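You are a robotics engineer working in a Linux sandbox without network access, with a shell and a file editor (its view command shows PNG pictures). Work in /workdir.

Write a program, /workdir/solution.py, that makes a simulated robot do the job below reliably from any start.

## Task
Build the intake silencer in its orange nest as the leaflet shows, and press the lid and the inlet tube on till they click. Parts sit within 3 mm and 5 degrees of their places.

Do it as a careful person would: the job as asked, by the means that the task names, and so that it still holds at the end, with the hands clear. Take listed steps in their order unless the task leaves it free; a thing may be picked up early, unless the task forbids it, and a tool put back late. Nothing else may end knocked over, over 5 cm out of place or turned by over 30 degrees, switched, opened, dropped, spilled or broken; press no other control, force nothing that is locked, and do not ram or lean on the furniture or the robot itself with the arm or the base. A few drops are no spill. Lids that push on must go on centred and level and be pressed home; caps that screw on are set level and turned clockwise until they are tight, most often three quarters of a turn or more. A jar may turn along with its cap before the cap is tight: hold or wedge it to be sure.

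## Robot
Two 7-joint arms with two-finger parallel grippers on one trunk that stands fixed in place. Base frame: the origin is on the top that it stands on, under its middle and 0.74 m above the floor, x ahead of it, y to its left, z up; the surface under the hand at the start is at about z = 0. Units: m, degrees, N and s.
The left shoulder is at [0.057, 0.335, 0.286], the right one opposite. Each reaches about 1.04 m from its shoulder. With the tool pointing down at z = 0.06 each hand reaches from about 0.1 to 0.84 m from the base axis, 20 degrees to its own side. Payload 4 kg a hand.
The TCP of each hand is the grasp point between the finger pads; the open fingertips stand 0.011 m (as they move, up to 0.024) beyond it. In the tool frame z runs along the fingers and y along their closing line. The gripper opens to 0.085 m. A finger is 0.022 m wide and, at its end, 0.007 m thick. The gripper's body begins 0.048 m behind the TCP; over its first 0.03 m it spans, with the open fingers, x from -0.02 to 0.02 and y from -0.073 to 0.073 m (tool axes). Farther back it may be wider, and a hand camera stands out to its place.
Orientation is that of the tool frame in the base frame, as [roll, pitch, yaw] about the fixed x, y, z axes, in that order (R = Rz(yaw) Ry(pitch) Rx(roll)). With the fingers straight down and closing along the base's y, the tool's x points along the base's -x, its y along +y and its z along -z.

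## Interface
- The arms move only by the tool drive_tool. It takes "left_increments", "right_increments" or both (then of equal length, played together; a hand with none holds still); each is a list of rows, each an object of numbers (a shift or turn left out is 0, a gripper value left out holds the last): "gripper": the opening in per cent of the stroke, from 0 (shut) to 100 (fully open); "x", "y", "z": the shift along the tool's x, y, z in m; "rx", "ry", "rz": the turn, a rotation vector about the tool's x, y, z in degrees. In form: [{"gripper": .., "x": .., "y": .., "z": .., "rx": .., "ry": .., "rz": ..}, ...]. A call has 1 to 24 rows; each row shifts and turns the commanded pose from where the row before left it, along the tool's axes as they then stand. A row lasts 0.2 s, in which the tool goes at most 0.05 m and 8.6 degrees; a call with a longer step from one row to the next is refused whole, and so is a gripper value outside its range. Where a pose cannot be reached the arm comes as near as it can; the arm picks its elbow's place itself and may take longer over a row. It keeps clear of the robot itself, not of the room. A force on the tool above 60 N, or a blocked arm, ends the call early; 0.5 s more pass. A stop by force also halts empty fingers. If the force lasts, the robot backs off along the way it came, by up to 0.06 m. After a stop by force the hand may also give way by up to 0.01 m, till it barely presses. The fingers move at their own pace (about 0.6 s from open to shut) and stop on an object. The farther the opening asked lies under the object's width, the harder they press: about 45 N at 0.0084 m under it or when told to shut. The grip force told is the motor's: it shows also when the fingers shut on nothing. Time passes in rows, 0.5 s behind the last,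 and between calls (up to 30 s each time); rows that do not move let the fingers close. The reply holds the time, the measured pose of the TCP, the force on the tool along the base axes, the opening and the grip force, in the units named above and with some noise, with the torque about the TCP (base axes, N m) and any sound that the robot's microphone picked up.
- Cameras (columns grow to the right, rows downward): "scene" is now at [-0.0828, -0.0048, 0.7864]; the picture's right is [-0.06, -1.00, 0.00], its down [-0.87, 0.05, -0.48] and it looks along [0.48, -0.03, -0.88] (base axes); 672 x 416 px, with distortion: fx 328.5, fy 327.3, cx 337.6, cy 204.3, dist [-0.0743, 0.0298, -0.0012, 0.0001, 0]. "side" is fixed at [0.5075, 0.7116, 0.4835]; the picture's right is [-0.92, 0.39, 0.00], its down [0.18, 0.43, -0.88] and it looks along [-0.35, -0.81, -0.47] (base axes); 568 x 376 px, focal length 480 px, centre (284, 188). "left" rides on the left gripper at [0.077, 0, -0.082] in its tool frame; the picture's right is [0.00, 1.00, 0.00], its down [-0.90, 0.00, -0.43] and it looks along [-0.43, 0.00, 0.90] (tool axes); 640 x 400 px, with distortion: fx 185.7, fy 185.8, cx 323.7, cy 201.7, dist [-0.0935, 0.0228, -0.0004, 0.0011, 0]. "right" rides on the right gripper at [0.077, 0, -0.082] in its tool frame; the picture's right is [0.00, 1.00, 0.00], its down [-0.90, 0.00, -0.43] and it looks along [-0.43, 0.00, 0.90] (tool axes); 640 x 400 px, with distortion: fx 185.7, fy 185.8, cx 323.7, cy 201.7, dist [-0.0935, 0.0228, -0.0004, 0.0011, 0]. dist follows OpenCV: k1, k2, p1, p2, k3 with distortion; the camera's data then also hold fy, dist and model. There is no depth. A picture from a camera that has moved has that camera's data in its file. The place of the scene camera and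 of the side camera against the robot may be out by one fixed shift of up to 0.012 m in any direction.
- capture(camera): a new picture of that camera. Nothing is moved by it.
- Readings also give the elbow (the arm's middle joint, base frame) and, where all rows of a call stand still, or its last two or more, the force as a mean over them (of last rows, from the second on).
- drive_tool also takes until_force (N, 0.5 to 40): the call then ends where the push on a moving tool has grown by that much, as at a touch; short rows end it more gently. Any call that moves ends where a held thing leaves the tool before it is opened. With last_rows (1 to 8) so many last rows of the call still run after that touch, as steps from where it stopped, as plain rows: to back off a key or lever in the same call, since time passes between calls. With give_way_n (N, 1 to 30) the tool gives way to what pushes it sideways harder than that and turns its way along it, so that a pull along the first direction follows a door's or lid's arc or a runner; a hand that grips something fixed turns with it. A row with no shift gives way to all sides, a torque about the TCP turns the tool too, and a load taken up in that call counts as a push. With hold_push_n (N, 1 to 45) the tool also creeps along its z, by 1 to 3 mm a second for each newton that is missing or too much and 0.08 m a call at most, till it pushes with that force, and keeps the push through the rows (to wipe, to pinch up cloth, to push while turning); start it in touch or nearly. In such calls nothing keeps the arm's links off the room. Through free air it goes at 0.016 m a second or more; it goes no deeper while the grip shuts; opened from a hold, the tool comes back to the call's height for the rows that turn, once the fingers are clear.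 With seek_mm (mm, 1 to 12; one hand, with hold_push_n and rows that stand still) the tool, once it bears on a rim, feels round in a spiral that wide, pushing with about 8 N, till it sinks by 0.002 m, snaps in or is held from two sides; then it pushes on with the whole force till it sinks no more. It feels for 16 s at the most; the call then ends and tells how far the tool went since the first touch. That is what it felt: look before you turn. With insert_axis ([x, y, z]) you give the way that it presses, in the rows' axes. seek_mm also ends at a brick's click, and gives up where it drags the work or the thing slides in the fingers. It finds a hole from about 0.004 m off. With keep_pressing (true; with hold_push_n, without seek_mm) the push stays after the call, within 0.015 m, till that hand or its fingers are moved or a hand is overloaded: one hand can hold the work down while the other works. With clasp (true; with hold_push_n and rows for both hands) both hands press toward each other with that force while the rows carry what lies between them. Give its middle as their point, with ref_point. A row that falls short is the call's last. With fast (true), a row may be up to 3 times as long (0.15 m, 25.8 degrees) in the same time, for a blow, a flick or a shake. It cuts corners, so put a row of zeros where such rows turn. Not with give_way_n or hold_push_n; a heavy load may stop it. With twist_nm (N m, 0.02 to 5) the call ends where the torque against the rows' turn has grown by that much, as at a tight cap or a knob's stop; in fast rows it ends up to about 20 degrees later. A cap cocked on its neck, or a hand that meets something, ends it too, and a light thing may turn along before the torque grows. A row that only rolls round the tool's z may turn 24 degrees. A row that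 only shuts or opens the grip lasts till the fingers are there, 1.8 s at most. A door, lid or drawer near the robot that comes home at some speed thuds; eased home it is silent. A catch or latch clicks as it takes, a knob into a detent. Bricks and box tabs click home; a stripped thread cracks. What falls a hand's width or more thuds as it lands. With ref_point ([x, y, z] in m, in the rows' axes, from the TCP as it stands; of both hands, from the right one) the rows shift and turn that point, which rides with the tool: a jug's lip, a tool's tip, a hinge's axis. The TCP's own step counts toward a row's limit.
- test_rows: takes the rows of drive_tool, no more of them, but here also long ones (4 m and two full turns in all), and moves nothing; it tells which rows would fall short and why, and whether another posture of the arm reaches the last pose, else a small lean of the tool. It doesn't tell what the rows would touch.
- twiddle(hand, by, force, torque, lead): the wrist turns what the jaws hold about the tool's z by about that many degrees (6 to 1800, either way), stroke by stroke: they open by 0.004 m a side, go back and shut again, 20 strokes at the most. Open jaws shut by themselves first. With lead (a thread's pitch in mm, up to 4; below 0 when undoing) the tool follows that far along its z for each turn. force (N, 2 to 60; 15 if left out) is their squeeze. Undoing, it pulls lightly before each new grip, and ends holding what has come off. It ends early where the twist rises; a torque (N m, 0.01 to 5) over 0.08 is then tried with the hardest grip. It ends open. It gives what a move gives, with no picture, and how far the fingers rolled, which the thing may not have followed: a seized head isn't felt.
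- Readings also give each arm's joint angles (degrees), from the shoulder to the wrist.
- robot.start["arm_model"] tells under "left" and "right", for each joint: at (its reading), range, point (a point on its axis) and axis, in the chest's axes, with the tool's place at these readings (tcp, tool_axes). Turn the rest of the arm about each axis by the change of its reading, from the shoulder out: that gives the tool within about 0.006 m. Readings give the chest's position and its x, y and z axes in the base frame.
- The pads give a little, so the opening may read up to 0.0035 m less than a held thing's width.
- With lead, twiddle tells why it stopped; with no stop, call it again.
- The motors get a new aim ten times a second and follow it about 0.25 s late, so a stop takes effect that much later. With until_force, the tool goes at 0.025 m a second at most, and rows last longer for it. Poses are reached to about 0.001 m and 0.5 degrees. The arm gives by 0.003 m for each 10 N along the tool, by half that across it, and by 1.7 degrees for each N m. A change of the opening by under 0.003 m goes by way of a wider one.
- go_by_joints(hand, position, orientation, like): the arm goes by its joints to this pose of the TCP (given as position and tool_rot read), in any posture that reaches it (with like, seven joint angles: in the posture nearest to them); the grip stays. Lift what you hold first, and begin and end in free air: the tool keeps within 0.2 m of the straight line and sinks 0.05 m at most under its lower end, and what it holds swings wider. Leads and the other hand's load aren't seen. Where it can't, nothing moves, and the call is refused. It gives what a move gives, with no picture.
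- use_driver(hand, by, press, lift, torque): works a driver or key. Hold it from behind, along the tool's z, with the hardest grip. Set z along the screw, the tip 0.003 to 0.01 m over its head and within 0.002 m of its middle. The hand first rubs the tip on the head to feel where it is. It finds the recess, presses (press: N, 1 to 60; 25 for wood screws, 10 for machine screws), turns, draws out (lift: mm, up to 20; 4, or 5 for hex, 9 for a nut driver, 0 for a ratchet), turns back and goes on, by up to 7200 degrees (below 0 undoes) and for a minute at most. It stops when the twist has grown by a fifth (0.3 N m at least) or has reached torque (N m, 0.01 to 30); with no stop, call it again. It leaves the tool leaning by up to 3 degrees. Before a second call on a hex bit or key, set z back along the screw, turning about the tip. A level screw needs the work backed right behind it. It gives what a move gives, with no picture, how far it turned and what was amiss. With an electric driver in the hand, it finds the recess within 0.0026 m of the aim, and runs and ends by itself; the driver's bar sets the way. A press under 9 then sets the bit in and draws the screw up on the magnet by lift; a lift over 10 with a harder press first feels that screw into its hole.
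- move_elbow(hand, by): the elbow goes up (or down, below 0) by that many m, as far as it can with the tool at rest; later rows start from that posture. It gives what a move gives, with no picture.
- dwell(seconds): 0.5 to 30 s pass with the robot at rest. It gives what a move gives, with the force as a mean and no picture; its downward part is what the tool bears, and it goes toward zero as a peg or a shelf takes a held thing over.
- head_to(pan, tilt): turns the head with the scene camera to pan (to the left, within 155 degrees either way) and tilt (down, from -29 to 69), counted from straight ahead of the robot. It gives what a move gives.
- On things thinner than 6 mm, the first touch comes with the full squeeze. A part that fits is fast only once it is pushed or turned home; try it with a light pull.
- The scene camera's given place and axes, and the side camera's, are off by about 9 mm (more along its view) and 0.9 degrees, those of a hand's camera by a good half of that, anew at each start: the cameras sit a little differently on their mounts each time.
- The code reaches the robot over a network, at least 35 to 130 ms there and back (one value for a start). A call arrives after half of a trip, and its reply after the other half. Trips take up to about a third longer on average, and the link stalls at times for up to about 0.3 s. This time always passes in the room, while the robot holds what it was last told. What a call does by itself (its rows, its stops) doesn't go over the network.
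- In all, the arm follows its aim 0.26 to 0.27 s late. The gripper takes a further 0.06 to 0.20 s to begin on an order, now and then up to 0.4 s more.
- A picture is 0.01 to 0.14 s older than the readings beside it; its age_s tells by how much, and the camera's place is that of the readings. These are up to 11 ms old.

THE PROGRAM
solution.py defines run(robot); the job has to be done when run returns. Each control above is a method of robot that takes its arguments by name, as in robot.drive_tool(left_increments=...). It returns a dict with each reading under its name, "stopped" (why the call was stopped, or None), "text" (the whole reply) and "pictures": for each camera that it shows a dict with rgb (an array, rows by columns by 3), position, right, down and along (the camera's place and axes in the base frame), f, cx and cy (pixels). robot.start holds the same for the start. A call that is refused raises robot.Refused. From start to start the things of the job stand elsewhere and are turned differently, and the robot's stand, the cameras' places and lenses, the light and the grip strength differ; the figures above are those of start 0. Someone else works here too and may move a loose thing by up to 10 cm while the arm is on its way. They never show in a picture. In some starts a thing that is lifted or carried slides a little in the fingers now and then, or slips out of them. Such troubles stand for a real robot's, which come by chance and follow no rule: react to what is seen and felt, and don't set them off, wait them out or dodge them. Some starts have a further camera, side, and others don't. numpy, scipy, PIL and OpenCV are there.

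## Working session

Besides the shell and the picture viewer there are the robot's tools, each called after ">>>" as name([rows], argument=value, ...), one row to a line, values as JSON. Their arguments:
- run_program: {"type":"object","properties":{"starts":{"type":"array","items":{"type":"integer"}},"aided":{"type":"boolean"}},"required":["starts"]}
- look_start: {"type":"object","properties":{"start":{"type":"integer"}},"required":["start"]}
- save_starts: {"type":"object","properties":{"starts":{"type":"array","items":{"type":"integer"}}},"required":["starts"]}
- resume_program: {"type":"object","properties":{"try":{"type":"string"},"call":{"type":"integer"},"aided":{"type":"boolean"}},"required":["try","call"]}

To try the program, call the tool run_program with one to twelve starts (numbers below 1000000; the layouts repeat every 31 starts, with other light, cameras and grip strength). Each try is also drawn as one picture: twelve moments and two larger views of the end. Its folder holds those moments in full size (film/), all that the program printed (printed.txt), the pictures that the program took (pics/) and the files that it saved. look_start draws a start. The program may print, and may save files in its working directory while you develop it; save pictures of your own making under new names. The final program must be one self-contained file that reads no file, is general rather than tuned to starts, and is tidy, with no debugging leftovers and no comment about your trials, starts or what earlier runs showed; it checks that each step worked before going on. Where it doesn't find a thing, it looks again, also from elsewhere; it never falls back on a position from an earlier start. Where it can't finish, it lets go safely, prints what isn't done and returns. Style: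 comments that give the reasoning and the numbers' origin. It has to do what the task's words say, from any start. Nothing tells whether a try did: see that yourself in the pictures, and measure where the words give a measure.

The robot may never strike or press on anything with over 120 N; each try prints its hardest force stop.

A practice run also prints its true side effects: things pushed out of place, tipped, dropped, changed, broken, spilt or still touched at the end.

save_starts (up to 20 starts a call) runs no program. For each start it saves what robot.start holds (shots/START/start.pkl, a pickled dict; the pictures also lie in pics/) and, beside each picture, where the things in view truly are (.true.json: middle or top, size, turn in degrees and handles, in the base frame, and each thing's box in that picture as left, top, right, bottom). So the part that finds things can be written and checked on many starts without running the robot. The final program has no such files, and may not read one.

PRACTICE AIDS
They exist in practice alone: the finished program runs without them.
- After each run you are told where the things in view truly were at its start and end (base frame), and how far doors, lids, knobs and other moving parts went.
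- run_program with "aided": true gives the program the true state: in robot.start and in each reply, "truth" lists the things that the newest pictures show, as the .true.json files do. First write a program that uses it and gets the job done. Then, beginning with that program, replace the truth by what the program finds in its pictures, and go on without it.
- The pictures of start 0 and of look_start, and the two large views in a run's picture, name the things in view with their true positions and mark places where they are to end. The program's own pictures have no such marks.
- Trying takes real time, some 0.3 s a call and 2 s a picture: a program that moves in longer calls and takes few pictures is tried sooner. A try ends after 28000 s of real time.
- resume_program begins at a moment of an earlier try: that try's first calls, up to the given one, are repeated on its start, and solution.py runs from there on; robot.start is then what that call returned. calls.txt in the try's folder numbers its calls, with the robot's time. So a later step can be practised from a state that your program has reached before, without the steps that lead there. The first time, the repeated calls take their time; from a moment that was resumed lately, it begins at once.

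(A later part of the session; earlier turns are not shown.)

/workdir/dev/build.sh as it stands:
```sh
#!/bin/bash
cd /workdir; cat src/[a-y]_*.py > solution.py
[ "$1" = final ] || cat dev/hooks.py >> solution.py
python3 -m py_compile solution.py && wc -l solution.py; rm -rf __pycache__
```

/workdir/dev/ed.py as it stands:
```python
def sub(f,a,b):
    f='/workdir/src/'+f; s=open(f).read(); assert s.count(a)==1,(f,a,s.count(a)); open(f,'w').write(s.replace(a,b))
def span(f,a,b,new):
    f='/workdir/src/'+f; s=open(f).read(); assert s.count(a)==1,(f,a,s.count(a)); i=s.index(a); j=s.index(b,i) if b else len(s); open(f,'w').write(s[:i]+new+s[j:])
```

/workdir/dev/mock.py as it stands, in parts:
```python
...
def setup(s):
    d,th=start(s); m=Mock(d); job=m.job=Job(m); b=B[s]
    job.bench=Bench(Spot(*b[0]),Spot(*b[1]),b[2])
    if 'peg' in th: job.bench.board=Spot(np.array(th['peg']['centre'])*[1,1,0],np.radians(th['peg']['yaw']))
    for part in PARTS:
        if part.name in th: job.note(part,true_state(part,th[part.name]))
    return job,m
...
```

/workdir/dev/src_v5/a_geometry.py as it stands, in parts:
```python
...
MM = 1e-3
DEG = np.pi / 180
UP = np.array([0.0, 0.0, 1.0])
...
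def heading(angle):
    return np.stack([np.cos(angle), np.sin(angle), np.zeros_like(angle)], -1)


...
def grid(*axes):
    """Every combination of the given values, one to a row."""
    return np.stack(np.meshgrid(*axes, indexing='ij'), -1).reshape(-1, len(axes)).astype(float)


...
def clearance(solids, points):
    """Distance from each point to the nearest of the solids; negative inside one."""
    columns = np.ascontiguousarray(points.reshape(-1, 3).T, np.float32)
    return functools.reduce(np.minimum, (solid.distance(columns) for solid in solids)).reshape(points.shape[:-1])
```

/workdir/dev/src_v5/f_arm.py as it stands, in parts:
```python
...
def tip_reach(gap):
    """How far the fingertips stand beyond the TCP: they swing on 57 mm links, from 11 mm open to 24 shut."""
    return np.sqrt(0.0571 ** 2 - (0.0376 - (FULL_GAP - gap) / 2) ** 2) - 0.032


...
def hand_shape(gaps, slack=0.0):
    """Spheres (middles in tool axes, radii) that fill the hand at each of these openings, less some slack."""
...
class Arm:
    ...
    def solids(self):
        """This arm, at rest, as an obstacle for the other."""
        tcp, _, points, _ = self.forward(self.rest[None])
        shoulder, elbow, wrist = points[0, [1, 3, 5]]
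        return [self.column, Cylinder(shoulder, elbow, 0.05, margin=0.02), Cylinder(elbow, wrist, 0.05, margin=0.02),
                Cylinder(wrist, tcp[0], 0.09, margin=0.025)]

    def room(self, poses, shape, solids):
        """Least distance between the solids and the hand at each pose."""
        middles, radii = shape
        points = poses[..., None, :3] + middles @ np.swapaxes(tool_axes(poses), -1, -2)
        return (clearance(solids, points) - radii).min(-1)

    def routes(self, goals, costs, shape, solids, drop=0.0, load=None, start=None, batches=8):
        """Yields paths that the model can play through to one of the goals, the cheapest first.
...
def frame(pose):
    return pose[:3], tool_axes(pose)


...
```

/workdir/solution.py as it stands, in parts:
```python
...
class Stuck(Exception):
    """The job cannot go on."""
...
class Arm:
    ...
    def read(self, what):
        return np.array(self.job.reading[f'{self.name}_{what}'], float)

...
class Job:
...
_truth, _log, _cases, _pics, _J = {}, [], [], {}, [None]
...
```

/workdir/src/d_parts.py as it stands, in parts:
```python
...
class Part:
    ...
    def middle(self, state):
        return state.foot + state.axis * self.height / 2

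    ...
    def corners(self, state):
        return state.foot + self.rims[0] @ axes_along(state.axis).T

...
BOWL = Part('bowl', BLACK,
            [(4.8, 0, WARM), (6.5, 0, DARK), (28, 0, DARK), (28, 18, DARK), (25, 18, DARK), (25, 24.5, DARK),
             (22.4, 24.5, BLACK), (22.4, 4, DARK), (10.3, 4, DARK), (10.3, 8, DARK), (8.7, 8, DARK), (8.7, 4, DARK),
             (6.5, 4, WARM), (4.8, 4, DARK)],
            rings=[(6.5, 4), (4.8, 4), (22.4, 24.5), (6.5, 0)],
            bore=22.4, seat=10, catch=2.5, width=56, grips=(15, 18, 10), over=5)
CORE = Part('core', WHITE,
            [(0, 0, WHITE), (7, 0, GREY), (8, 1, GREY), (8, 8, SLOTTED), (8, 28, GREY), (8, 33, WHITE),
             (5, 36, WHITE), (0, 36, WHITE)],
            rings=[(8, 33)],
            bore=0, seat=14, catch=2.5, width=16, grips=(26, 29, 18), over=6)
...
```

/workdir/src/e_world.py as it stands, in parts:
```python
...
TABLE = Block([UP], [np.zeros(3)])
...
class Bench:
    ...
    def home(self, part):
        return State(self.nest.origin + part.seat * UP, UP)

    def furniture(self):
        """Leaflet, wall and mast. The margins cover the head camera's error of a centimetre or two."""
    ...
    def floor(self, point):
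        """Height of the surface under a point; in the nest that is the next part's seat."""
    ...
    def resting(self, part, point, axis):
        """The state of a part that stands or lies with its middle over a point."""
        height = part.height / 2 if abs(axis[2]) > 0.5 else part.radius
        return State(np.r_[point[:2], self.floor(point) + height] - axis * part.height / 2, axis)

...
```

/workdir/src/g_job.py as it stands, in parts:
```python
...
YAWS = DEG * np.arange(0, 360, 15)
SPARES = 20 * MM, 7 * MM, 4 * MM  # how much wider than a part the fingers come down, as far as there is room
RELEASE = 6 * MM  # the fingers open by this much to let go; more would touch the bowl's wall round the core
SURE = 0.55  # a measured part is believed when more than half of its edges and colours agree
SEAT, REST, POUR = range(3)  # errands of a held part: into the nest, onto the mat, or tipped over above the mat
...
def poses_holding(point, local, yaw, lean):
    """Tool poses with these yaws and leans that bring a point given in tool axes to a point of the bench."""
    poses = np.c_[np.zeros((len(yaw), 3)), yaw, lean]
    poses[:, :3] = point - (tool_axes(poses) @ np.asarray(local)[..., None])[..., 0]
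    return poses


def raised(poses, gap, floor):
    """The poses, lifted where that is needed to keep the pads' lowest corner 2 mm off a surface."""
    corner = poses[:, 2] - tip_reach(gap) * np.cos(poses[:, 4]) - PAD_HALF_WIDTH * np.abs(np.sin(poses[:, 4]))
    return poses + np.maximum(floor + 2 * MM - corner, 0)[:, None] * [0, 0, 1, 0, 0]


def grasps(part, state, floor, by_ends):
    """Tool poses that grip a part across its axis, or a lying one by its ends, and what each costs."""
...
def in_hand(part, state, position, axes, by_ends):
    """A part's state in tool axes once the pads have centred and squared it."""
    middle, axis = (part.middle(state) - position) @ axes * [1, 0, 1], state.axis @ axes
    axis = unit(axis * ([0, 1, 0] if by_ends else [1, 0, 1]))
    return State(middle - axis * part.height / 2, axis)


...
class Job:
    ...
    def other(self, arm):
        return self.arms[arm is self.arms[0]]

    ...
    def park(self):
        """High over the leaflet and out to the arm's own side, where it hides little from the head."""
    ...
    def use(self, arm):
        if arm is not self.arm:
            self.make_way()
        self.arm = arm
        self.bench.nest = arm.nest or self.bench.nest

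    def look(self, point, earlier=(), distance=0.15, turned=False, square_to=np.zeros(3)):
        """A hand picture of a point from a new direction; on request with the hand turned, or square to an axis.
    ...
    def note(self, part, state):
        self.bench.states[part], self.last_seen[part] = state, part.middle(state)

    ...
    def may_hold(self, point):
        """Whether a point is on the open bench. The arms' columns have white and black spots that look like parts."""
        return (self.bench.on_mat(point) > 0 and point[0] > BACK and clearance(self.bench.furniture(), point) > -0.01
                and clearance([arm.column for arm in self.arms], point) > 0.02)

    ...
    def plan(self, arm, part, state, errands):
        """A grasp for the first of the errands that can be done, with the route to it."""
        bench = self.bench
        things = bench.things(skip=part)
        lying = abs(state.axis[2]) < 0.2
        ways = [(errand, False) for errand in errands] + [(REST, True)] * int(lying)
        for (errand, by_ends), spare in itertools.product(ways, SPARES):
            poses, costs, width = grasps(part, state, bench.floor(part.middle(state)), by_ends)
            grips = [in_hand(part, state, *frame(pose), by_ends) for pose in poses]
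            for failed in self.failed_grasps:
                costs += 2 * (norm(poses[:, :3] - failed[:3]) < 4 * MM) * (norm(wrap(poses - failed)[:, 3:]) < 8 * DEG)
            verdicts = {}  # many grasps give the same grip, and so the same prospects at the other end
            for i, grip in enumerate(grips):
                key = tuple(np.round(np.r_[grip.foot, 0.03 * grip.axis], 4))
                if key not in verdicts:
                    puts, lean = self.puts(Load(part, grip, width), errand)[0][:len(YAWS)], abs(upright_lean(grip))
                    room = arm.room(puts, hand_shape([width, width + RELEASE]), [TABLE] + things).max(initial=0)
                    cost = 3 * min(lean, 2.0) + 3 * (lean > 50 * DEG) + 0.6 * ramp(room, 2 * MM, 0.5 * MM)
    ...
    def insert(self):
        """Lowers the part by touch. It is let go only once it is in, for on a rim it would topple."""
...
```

View /workdir/runs/026_start101/film.png

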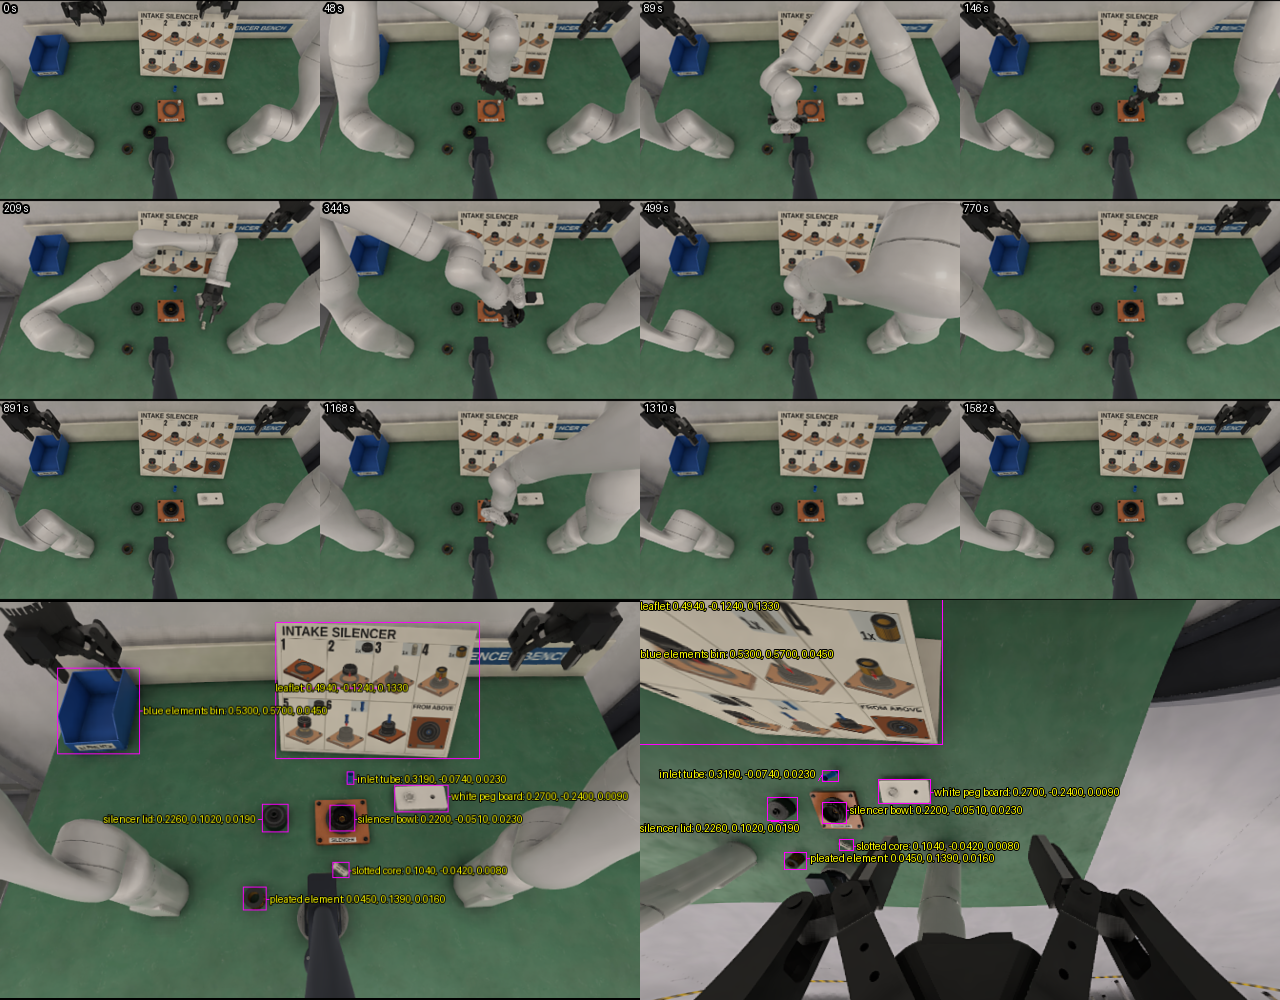

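```bash
cd /workdir/dev; export OMP_NUM_THREADS=1; sed -n '/^def grasps/,/^def upright_lean/p' ../src/g_job.py; cat > /tmp/near.py <<'E'
import sys; sys.path.insert(0,'/workdir/dev')
from mock import *
job,m=setup(8)
for job.arm in job.arms: job.park()
b=job.bench; b.states[BOWL]=b.home(BOWL); b.seated=[BOWL]
for course in (141,-39):
  st=b.resting(CORE,np.array([0.104,-0.042,0]),heading(np.array(course*DEG))); job.note(CORE,st)
  things=b.things(skip=CORE)
  for arm in job.arms:
    job.use(arm); 
    try: job.look(CORE.middle(st))
    except Upset as e: print(e)
    large=b.furniture()+job.other(arm).solids()+[arm.column]
    print(course,arm.name,job.plan(arm,CORE,st,[SEAT,REST]) is not None)
    if course==141:
      for skew in (0,20,-20,35,-35):
        yaw,lean=grid(course*DEG+DEG*np.array([0,180])+skew*DEG,DEG*np.array([0,10,-10,20,-20,30,-30,45,-45])).T
        poses=raised(poses_holding(CORE.middle(st),[0,0,tip_reach(.016)-.006],yaw,lean),.016,0)
        sh=hand_shape([.016,.036]); room=arm.room(poses,sh,[TABLE]+things+large)
        rs=list(arm.routes(poses,0*yaw,sh,things,0.035))
        print('  skew',skew,'room ok',[(round(y/DEG),round(l/DEG)) for y,l,r in zip(yaw,lean,room) if r>.0005],'routes',[tuple(np.round(r.path[-1,3:]/DEG)) for r in rs])
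E
python3 /tmp/near.py | sed 's/np.float64//g' | cut -c1-260
```

```text
def grasps(part, state, floor, by_ends):
    """Tool poses that grip a part across its axis, or a lying one by its ends, and what each costs."""
    course = np.arctan2(state.axis[1], state.axis[0])
    width, over, heights = part.width, part.over, part.grips
    leans = DEG * np.array([0, 10, -10, 20, -20, 30, -30, 45, -45, 55, 65])
    if by_ends:
        width, over, heights = part.height, 6 * MM, np.array([part.height / 2])
        choices = course + DEG * np.array([90, -90]), DEG * np.array([0, 20, -20, 40])
    elif abs(state.axis[2]) > 0.995:
        choices = YAWS, leans
    else:  # the fingers close square to the tilt
        choices = [course, course + np.pi], leans
    yaw, lean, rank = grid(*choices, np.arange(len(heights))).T
    points = state.foot + heights[rank.astype(int), None] * state.axis
    poses = poses_holding(points, [0, 0, tip_reach(width) - over], yaw, lean)
    return raised(poses, width, floor), 3 * np.abs(lean) + 0.4 * rank, width


def in_hand(part, state, position, axes, by_ends):
    """A part's state in tool axes once the pads have centred and squared it."""
    middle, axis = (part.middle(state) - position) @ axes * [1, 0, 1], state.axis @ axes
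    axis = unit(axis * ([0, 1, 0] if by_ends else [1, 0, 1]))
    return State(middle - axis * part.height / 2, axis)


def upright_lean(grip):
141 left True
  skew 0 room ok [(141, -30)] routes [((141.0), (-30.0))]
  skew 20 room ok [(161, -30), (341, 45)] routes [((161.0), (-30.0)), ((-19.0), (45.0))]
  skew -20 room ok [(121, -30), (121, -45)] routes [((121.0), (-45.0)), ((121.0), (-30.0))]
  skew 35 room ok [(176, -30), (356, 45)] routes [((176.0), (-30.0)), ((-4.0), (45.0))]
  skew -35 room ok [(106, -30), (106, -45), (286, 45)] routes [((106.0), (-30.0))]
141 right True
  skew 0 room ok [(141, -30)] routes []
  skew 20 room ok [(161, -30), (341, 45)] routes [((-19.0), (45.0)), ((-199.0), (-30.0))]
  skew -20 room ok [(121, -30), (121, -45)] routes []
  skew 35 room ok [(176, -30), (356, 45)] routes [((-4.0), (45.0)), ((-184.0), (-30.0))]
  skew -35 room ok [(106, -30), (106, -45), (286, 45)] routes []
-39 left True
-39 right True
```

```bash
cd /workdir; sed -n 36,75p runs/026_start101/printed.txt | cut -c1-220
```

```text
#156 DROPPED core off 15.2 now [3.0, -9.0, 30.0] tilt 41
trouble: forced drop
#164 identify core [205.0, -44.0, 15.0] | core at [223.0, -57.0, 30.0] tilt 40 err [-0.5, 1.3, -0.3] t41 s0.81; tube at [318.0, -74.0, 23.0] tilt 0 err [-0.6, 0.4, 0.0] t0 s0.77
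#166 PICK left bowl at [220.0, -49.0, 22.0] tilt 0 err [0.1, 0.5, -0.8] t0 yaw/lean [135.0, -30.0] POUR 20.0
   #174 t349.1 [84.8, -204.6, 60.1] excess 53.6 F [-0.2, -1.0, 0.7] gap 56.2  heard: thud
#179 grip bowl gap 56.2 slide 0.0 true [-0.6, -0.1, -1.5] 2
   #180 t365.5 ('until_force', 4) [226.2, -54.3, 42.5] excess 1.6 F [0.1, -0.5, 0.2] gap 56.2 touch
#188 confirm flat bowl at [220.0, -50.0, 22.0] tilt 0 err [-0.0, 1.2, -0.8] t0 off home [-0.2, -0.4, 0.0] s0.64
#188 confirm free bowl at [220.0, -50.0, 22.0] tilt 0 err [-0.1, 0.9, -0.6] t0 off home [-0.2, -0.6, 0.1] s0.67
the bowl is seated
#195 identify core [133.0, -214.0, 15.0] | core at [256.0, -221.0, 20.0] tilt 90 err [152.5, -179.0, 12.0] t90 s0.41
#198 head tube at [322.0, -71.0, 23.0] tilt 0 err [3.1, 2.5, 0.0] t0 s0.81; lid at [224.0, 105.0, 18.0] tilt 0 err [-1.9, 2.5, -0.8] t0 s0.80; element at [42.0, 139.0, 15.0] tilt 0 err [-2.9, -0.5, -0.8] t0 s0.78; core a
#207 identify core [106.0, -43.0, 8.0] | core at [104.0, -41.0, 8.0] tilt 90 err [-0.1, 1.0, 0.0] t90 s0.58
#210 identify core [106.0, -43.0, 8.0] | core at [104.0, -41.0, 8.0] tilt 90 err [-0.0, 1.0, 0.0] t90 s0.60
#210 ends kept
trouble: no grasp for the core
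#219 identify core [104.0, -41.0, 8.0] | core at [104.0, -42.0, 8.0] tilt 90 err [-0.4, -0.2, 0.0] t90 s0.66
#222 identify core [104.0, -41.0, 8.0] | core at [104.0, -42.0, 8.0] tilt 90 err [-0.3, -0.2, 0.0] t90 s0.67; lid at [209.0, -47.0, 32.0] tilt 0 err [-16.8, -148.6, 13.3] t0 s0.41
#222 ends kept
trouble: no grasp for the core
#232 identify core [104.0, -42.0, 8.0] | core at [104.0, -41.0, 8.0] tilt 90 err [-0.4, 1.1, 0.0] t90 s0.65; lid at [210.0, -58.0, 32.0] tilt 0 err [-16.2, -159.7, 13.3] t0 s0.41
#235 identify core [104.0, -42.0, 8.0] | core at [104.0, -41.0, 8.0] tilt 90 err [-0.4, 1.1, 0.0] t90 s0.61
#239 ends kept
trouble: no grasp for the core
#248 identify core [104.0, -41.0, 8.0] | core at [104.0, -42.0, 8.0] tilt 90 err [-0.2, -0.0, 0.0] t90 s0.68; lid at [211.0, -43.0, 32.0] tilt 0 err [-15.1, -144.6, 13.3] t0 s0.43
#251 identify core [104.0, -41.0, 8.0] | core at [104.0, -42.0, 8.0] tilt 90 err [-0.3, -0.1, 0.0] t90 s0.67; lid at [211.0, -43.0, 32.0] tilt 0 err [-15.1, -144.9, 13.3] t0 s0.43
#251 ends kept
trouble: no grasp for the core
#261 identify core [104.0, -42.0, 8.0] | core at [104.0, -41.0, 10.0] tilt 98 err [0.3, 0.7, 1.6] t90 s0.61
#264 identify core [104.0, -42.0, 8.0] | core at [103.0, -41.0, 8.0] tilt 90 err [-0.5, 1.0, 0.0] t90 s0.57
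#268 ends kept
trouble: no grasp for the core
#277 identify core [103.0, -41.0, 8.0] | core at [104.0, -42.0, 8.0] tilt 90 err [-0.3, -0.2, 0.0] t90 s0.69; lid at [211.0, -42.0, 32.0] tilt 0 err [-15.3, -144.5, 13.3] t0 s0.42
#280 identify core [103.0, -41.0, 8.0] | core at [104.0, -42.0, 8.0] tilt 90 err [-0.3, -0.2, 0.0] t90 s0.68; lid at [211.0, -43.0, 32.0] tilt 0 err [-15.3, -145.0, 13.3] t0 s0.42
#280 ends kept
trouble: no grasp for the core
#289 identify core [104.0, -42.0, 8.0] | core at [104.0, -42.0, 10.0] tilt 102 err [0.5, 0.3, 2.5] t90 s0.57
#292 identify core [104.0, -42.0, 8.0] | core at [103.0, -41.0, 8.0] tilt 90 err [-0.5, 1.3, 0.0] t90 s0.54
#295 head tube at [322.0, -71.0, 23.0] tilt 0 err [3.1, 2.5, 0.0] t0 s0.81; lid at [224.0, 105.0, 18.0] tilt 0 err [-1.9, 2.5, -0.8] t0 s0.81; element at [42.0, 139.0, 15.0] tilt 0 err [-2.9, -0.5, -0.8] t0 s0.78; core a
#304 identify core [104.0, -43.0, 8.0] | core at [104.0, -41.0, 8.0] tilt 90 err [-0.1, 1.1, 0.0] t90 s0.62
```

```bash
cd /workdir/dev; export OMP_NUM_THREADS=1; python3 - <<'E'
from ed import *
span('g_job.py','def grasps(part, state, floor, by_ends):','    points = state.foot + heights','''def grasps(part, state, floor, skew):
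    """Tool poses that grip a part, what each costs, and the width. A tilted one is taken at this skew to its axis."""
    course = np.arctan2(state.axis[1], state.axis[0]) + skew
    yaws = YAWS if abs(state.axis[2]) > 0.995 else [course, course + np.pi]
    width, over, heights, leans = part.width, part.over, part.grips, [0, 10, -10, 20, -20, 30, -30, 45, -45, 55, 65]
    if skew == BY_ENDS:
        width, over, heights, leans = part.height, 6 * MM, np.array([part.height / 2]), [0, 20, -20, 40]
    yaw, lean, rank = grid(yaws, DEG * np.array(leans), np.arange(len(heights))).T
''')
sub('g_job.py','''RELEASE = 6 * MM''','''BY_ENDS = 90 * DEG
SKEWS = BY_ENDS, 25 * DEG, -25 * DEG  # last resorts for a part that lies in a tight place; the pads turn it square
RELEASE = 6 * MM''')
sub('g_job.py','''        ways = [(errand, False) for errand in errands] + [(REST, True)] * int(lying)
        for (errand, by_ends), spare in itertools.product(ways, SPARES):
            poses, costs, width = grasps(part, state, bench.floor(part.middle(state)), by_ends)
            grips = [in_hand(part, state, *frame(pose), by_ends) for pose in poses]
''','''        ways = [(errand, 0) for errand in errands] + [(REST, skew) for skew in SKEWS if lying]
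        for (errand, skew), spare in itertools.product(ways, SPARES):
            poses, costs, width = grasps(part, state, bench.floor(part.middle(state)), skew)
            grips = [in_hand(part, state, *frame(pose), skew == BY_ENDS) for pose in poses]
''')
E
awk 'length>120' ../src/*.py; sed -n 1,45p ../src/g_job.py
cat > /tmp/near2.py <<'E'
import sys; sys.path.insert(0,'/workdir/dev')
from mock import *
import mock
rng=np.random.default_rng(int(sys.argv[1])); G=grasps.__globals__; SK=G['SKEWS']
for i in range(22):
    s=int(rng.choice([8,24,1,3,11,21])); job,m=setup(s)
    for job.arm in job.arms: job.park()
    b=job.bench; b.states[BOWL]=b.home(BOWL); b.seated=[BOWL]; b.states.pop(CORE)
    while True:
        pt=np.r_[rng.uniform([0.0,-0.25],[0.5,0.25]),0.008]; st=b.resting(CORE,pt,heading(np.array(rng.uniform(0,6.3))))
        c=clearance(b.things()+b.furniture(),CORE.corners(st)).min(); c2=clearance(b.furniture(),pt+0.09*UP)
        if c>0.001 and (c<0.015 or c2<0.04) and job.may_hold(pt): break
    job.note(CORE,st); out=[]
    for G['SKEWS'] in (SK[:1],SK):
        t=time.time(); ps=[job.plan(a,CORE,st,[SEAT,REST]) for a in job.arms]; out.append((any(ps),round(time.time()-t)))
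        if any(ps): break
    print(s,np.round(pt[:2],2),out,flush=True)
E
(timeout 500 python3 /tmp/near2.py 1 > /tmp/m1.txt 2>&1 & timeout 500 python3 /tmp/near2.py 2 > /tmp/m2.txt 2>&1; wait); cat /tmp/m[12].txt | cut -c1-200
```

```text
# ------------------------------------------------------------------------------------- gripping

YAWS = DEG * np.arange(0, 360, 15)
SPARES = 20 * MM, 7 * MM, 4 * MM  # how much wider than a part the fingers come down, as far as there is room
BY_ENDS = 90 * DEG
SKEWS = BY_ENDS, 25 * DEG, -25 * DEG  # last resorts for a part that lies in a tight place; the pads turn it square
RELEASE = 6 * MM  # the fingers open by this much to let go; more would touch the bowl's wall round the core
SURE = 0.55  # a measured part is believed when more than half of its edges and colours agree

SEAT, REST, POUR = range(3)  # errands of a held part: into the nest, onto the mat, or tipped over above the mat

Plan = namedtuple('Plan', 'route width spare errand cost')
Load = namedtuple('Load', 'part grip width')  # grip is the part's state in tool axes


def poses_holding(point, local, yaw, lean):
    """Tool poses with these yaws and leans that bring a point given in tool axes to a point of the bench."""
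    poses = np.c_[np.zeros((len(yaw), 3)), yaw, lean]
    poses[:, :3] = point - (tool_axes(poses) @ np.asarray(local)[..., None])[..., 0]
    return poses


def raised(poses, gap, floor):
    """The poses, lifted where that is needed to keep the pads' lowest corner 2 mm off a surface."""
    corner = poses[:, 2] - tip_reach(gap) * np.cos(poses[:, 4]) - PAD_HALF_WIDTH * np.abs(np.sin(poses[:, 4]))
    return poses + np.maximum(floor + 2 * MM - corner, 0)[:, None] * [0, 0, 1, 0, 0]


def grasps(part, state, floor, skew):
    """Tool poses that grip a part, what each costs, and the width. A tilted one is taken at this skew to its axis."""
    course = np.arctan2(state.axis[1], state.axis[0]) + skew
    yaws = YAWS if abs(state.axis[2]) > 0.995 else [course, course + np.pi]
    width, over, heights, leans = part.width, part.over, part.grips, [0, 10, -10, 20, -20, 30, -30, 45, -45, 55, 65]
    if skew == BY_ENDS:
        width, over, heights, leans = part.height, 6 * MM, np.array([part.height / 2]), [0, 20, -20, 40]
    yaw, lean, rank = grid(yaws, DEG * np.array(leans), np.arange(len(heights))).T
    points = state.foot + heights[rank.astype(int), None] * state.axis
    poses = poses_holding(points, [0, 0, tip_reach(width) - over], yaw, lean)
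    return raised(poses, width, floor), 3 * np.abs(lean) + 0.4 * rank, width


def in_hand(part, state, position, axes, by_ends):
    """A part's state in tool axes once the pads have centred and squared it."""
    middle, axis = (part.middle(state) - position) @ axes * [1, 0, 1], state.axis @ axes
    axis = unit(axis * ([0, 1, 0] if by_ends else [1, 0, 1]))
1 [0.38 0.02] [(True, 3)]
3 [ 0.07 -0.05] [(False, 4), (False, 8)]
3 [ 0.38 -0.11] [(True, 1)]
24 [ 0.21 -0.2 ] [(True, 2)]
11 [ 0.18 -0.03] [(True, 2)]
1 [0.49 0.14] [(True, 4)]
11 [ 0.39 -0.1 ] [(True, 4)]
11 [ 0.26 -0.18] [(True, 1)]
1 [ 0.26 -0.1 ] [(True, 3)]
1 [ 0.38 -0.07] [(True, 3)]
3 [0.3  0.15] [(True, 2)]
1 [ 0.22 -0.06] [(True, 2)]
11 [0.11 0.03] [(False, 5), (False, 10)]
8 [0.4  0.05] [(True, 2)]
24 [0.1  0.02] [(False, 4), (False, 9)]
11 [ 0.08 -0.06] [(True, 1)]
1 [ 0.11 -0.04] [(True, 2)]
8 [0.48 0.13] [(True, 4)]
21 [ 0.31 -0.19] [(True, 1)]
8 [ 0.13 -0.05] [(True, 1)]
1 [ 0.29 -0.22] [(True, 1)]
3 [ 0.27 -0.14] [(True, 3)]
21 [0.15 0.16] [(True, 5)]
24 [0.09 0.05] [(True, 4)]
8 [0.24 0.06] [(True, 4)]
8 [0.47 0.13] [(True, 4)]
21 [ 0.1  -0.03] [(True, 3)]
3 [ 0.31 -0.11] [(True, 2)]
1 [0.13 0.06] [(True, 3)]
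21 [0.27 0.15] [(True, 4)]
11 [0.1  0.02] [(False, 3), (False, 12)]
21 [ 0.34 -0.15] [(True, 2)]
24 [ 0.08 -0.05] [(False, 4), (False, 8)]
1 [0.48 0.11] [(True, 4)]
1 [0.08 0.01] [(False, 4), (False, 10)]
21 [0.24 0.2 ] [(True, 3)]
21 [0.21 0.08] [(True, 0)]
1 [0.47 0.06] [(True, 2)]
21 [0.18 0.08] [(True, 2)]
24 [ 0.22 -0.14] [(True, 2)]
8 [ 0.36 -0.2 ] [(True, 1)]
24 [0.41 0.09] [(True, 1)]
24 [ 0.07 -0.1 ] [(False, 3), (False, 9)]
1 [ 0.46 -0.12] [(False, 4), (False, 11)]
```

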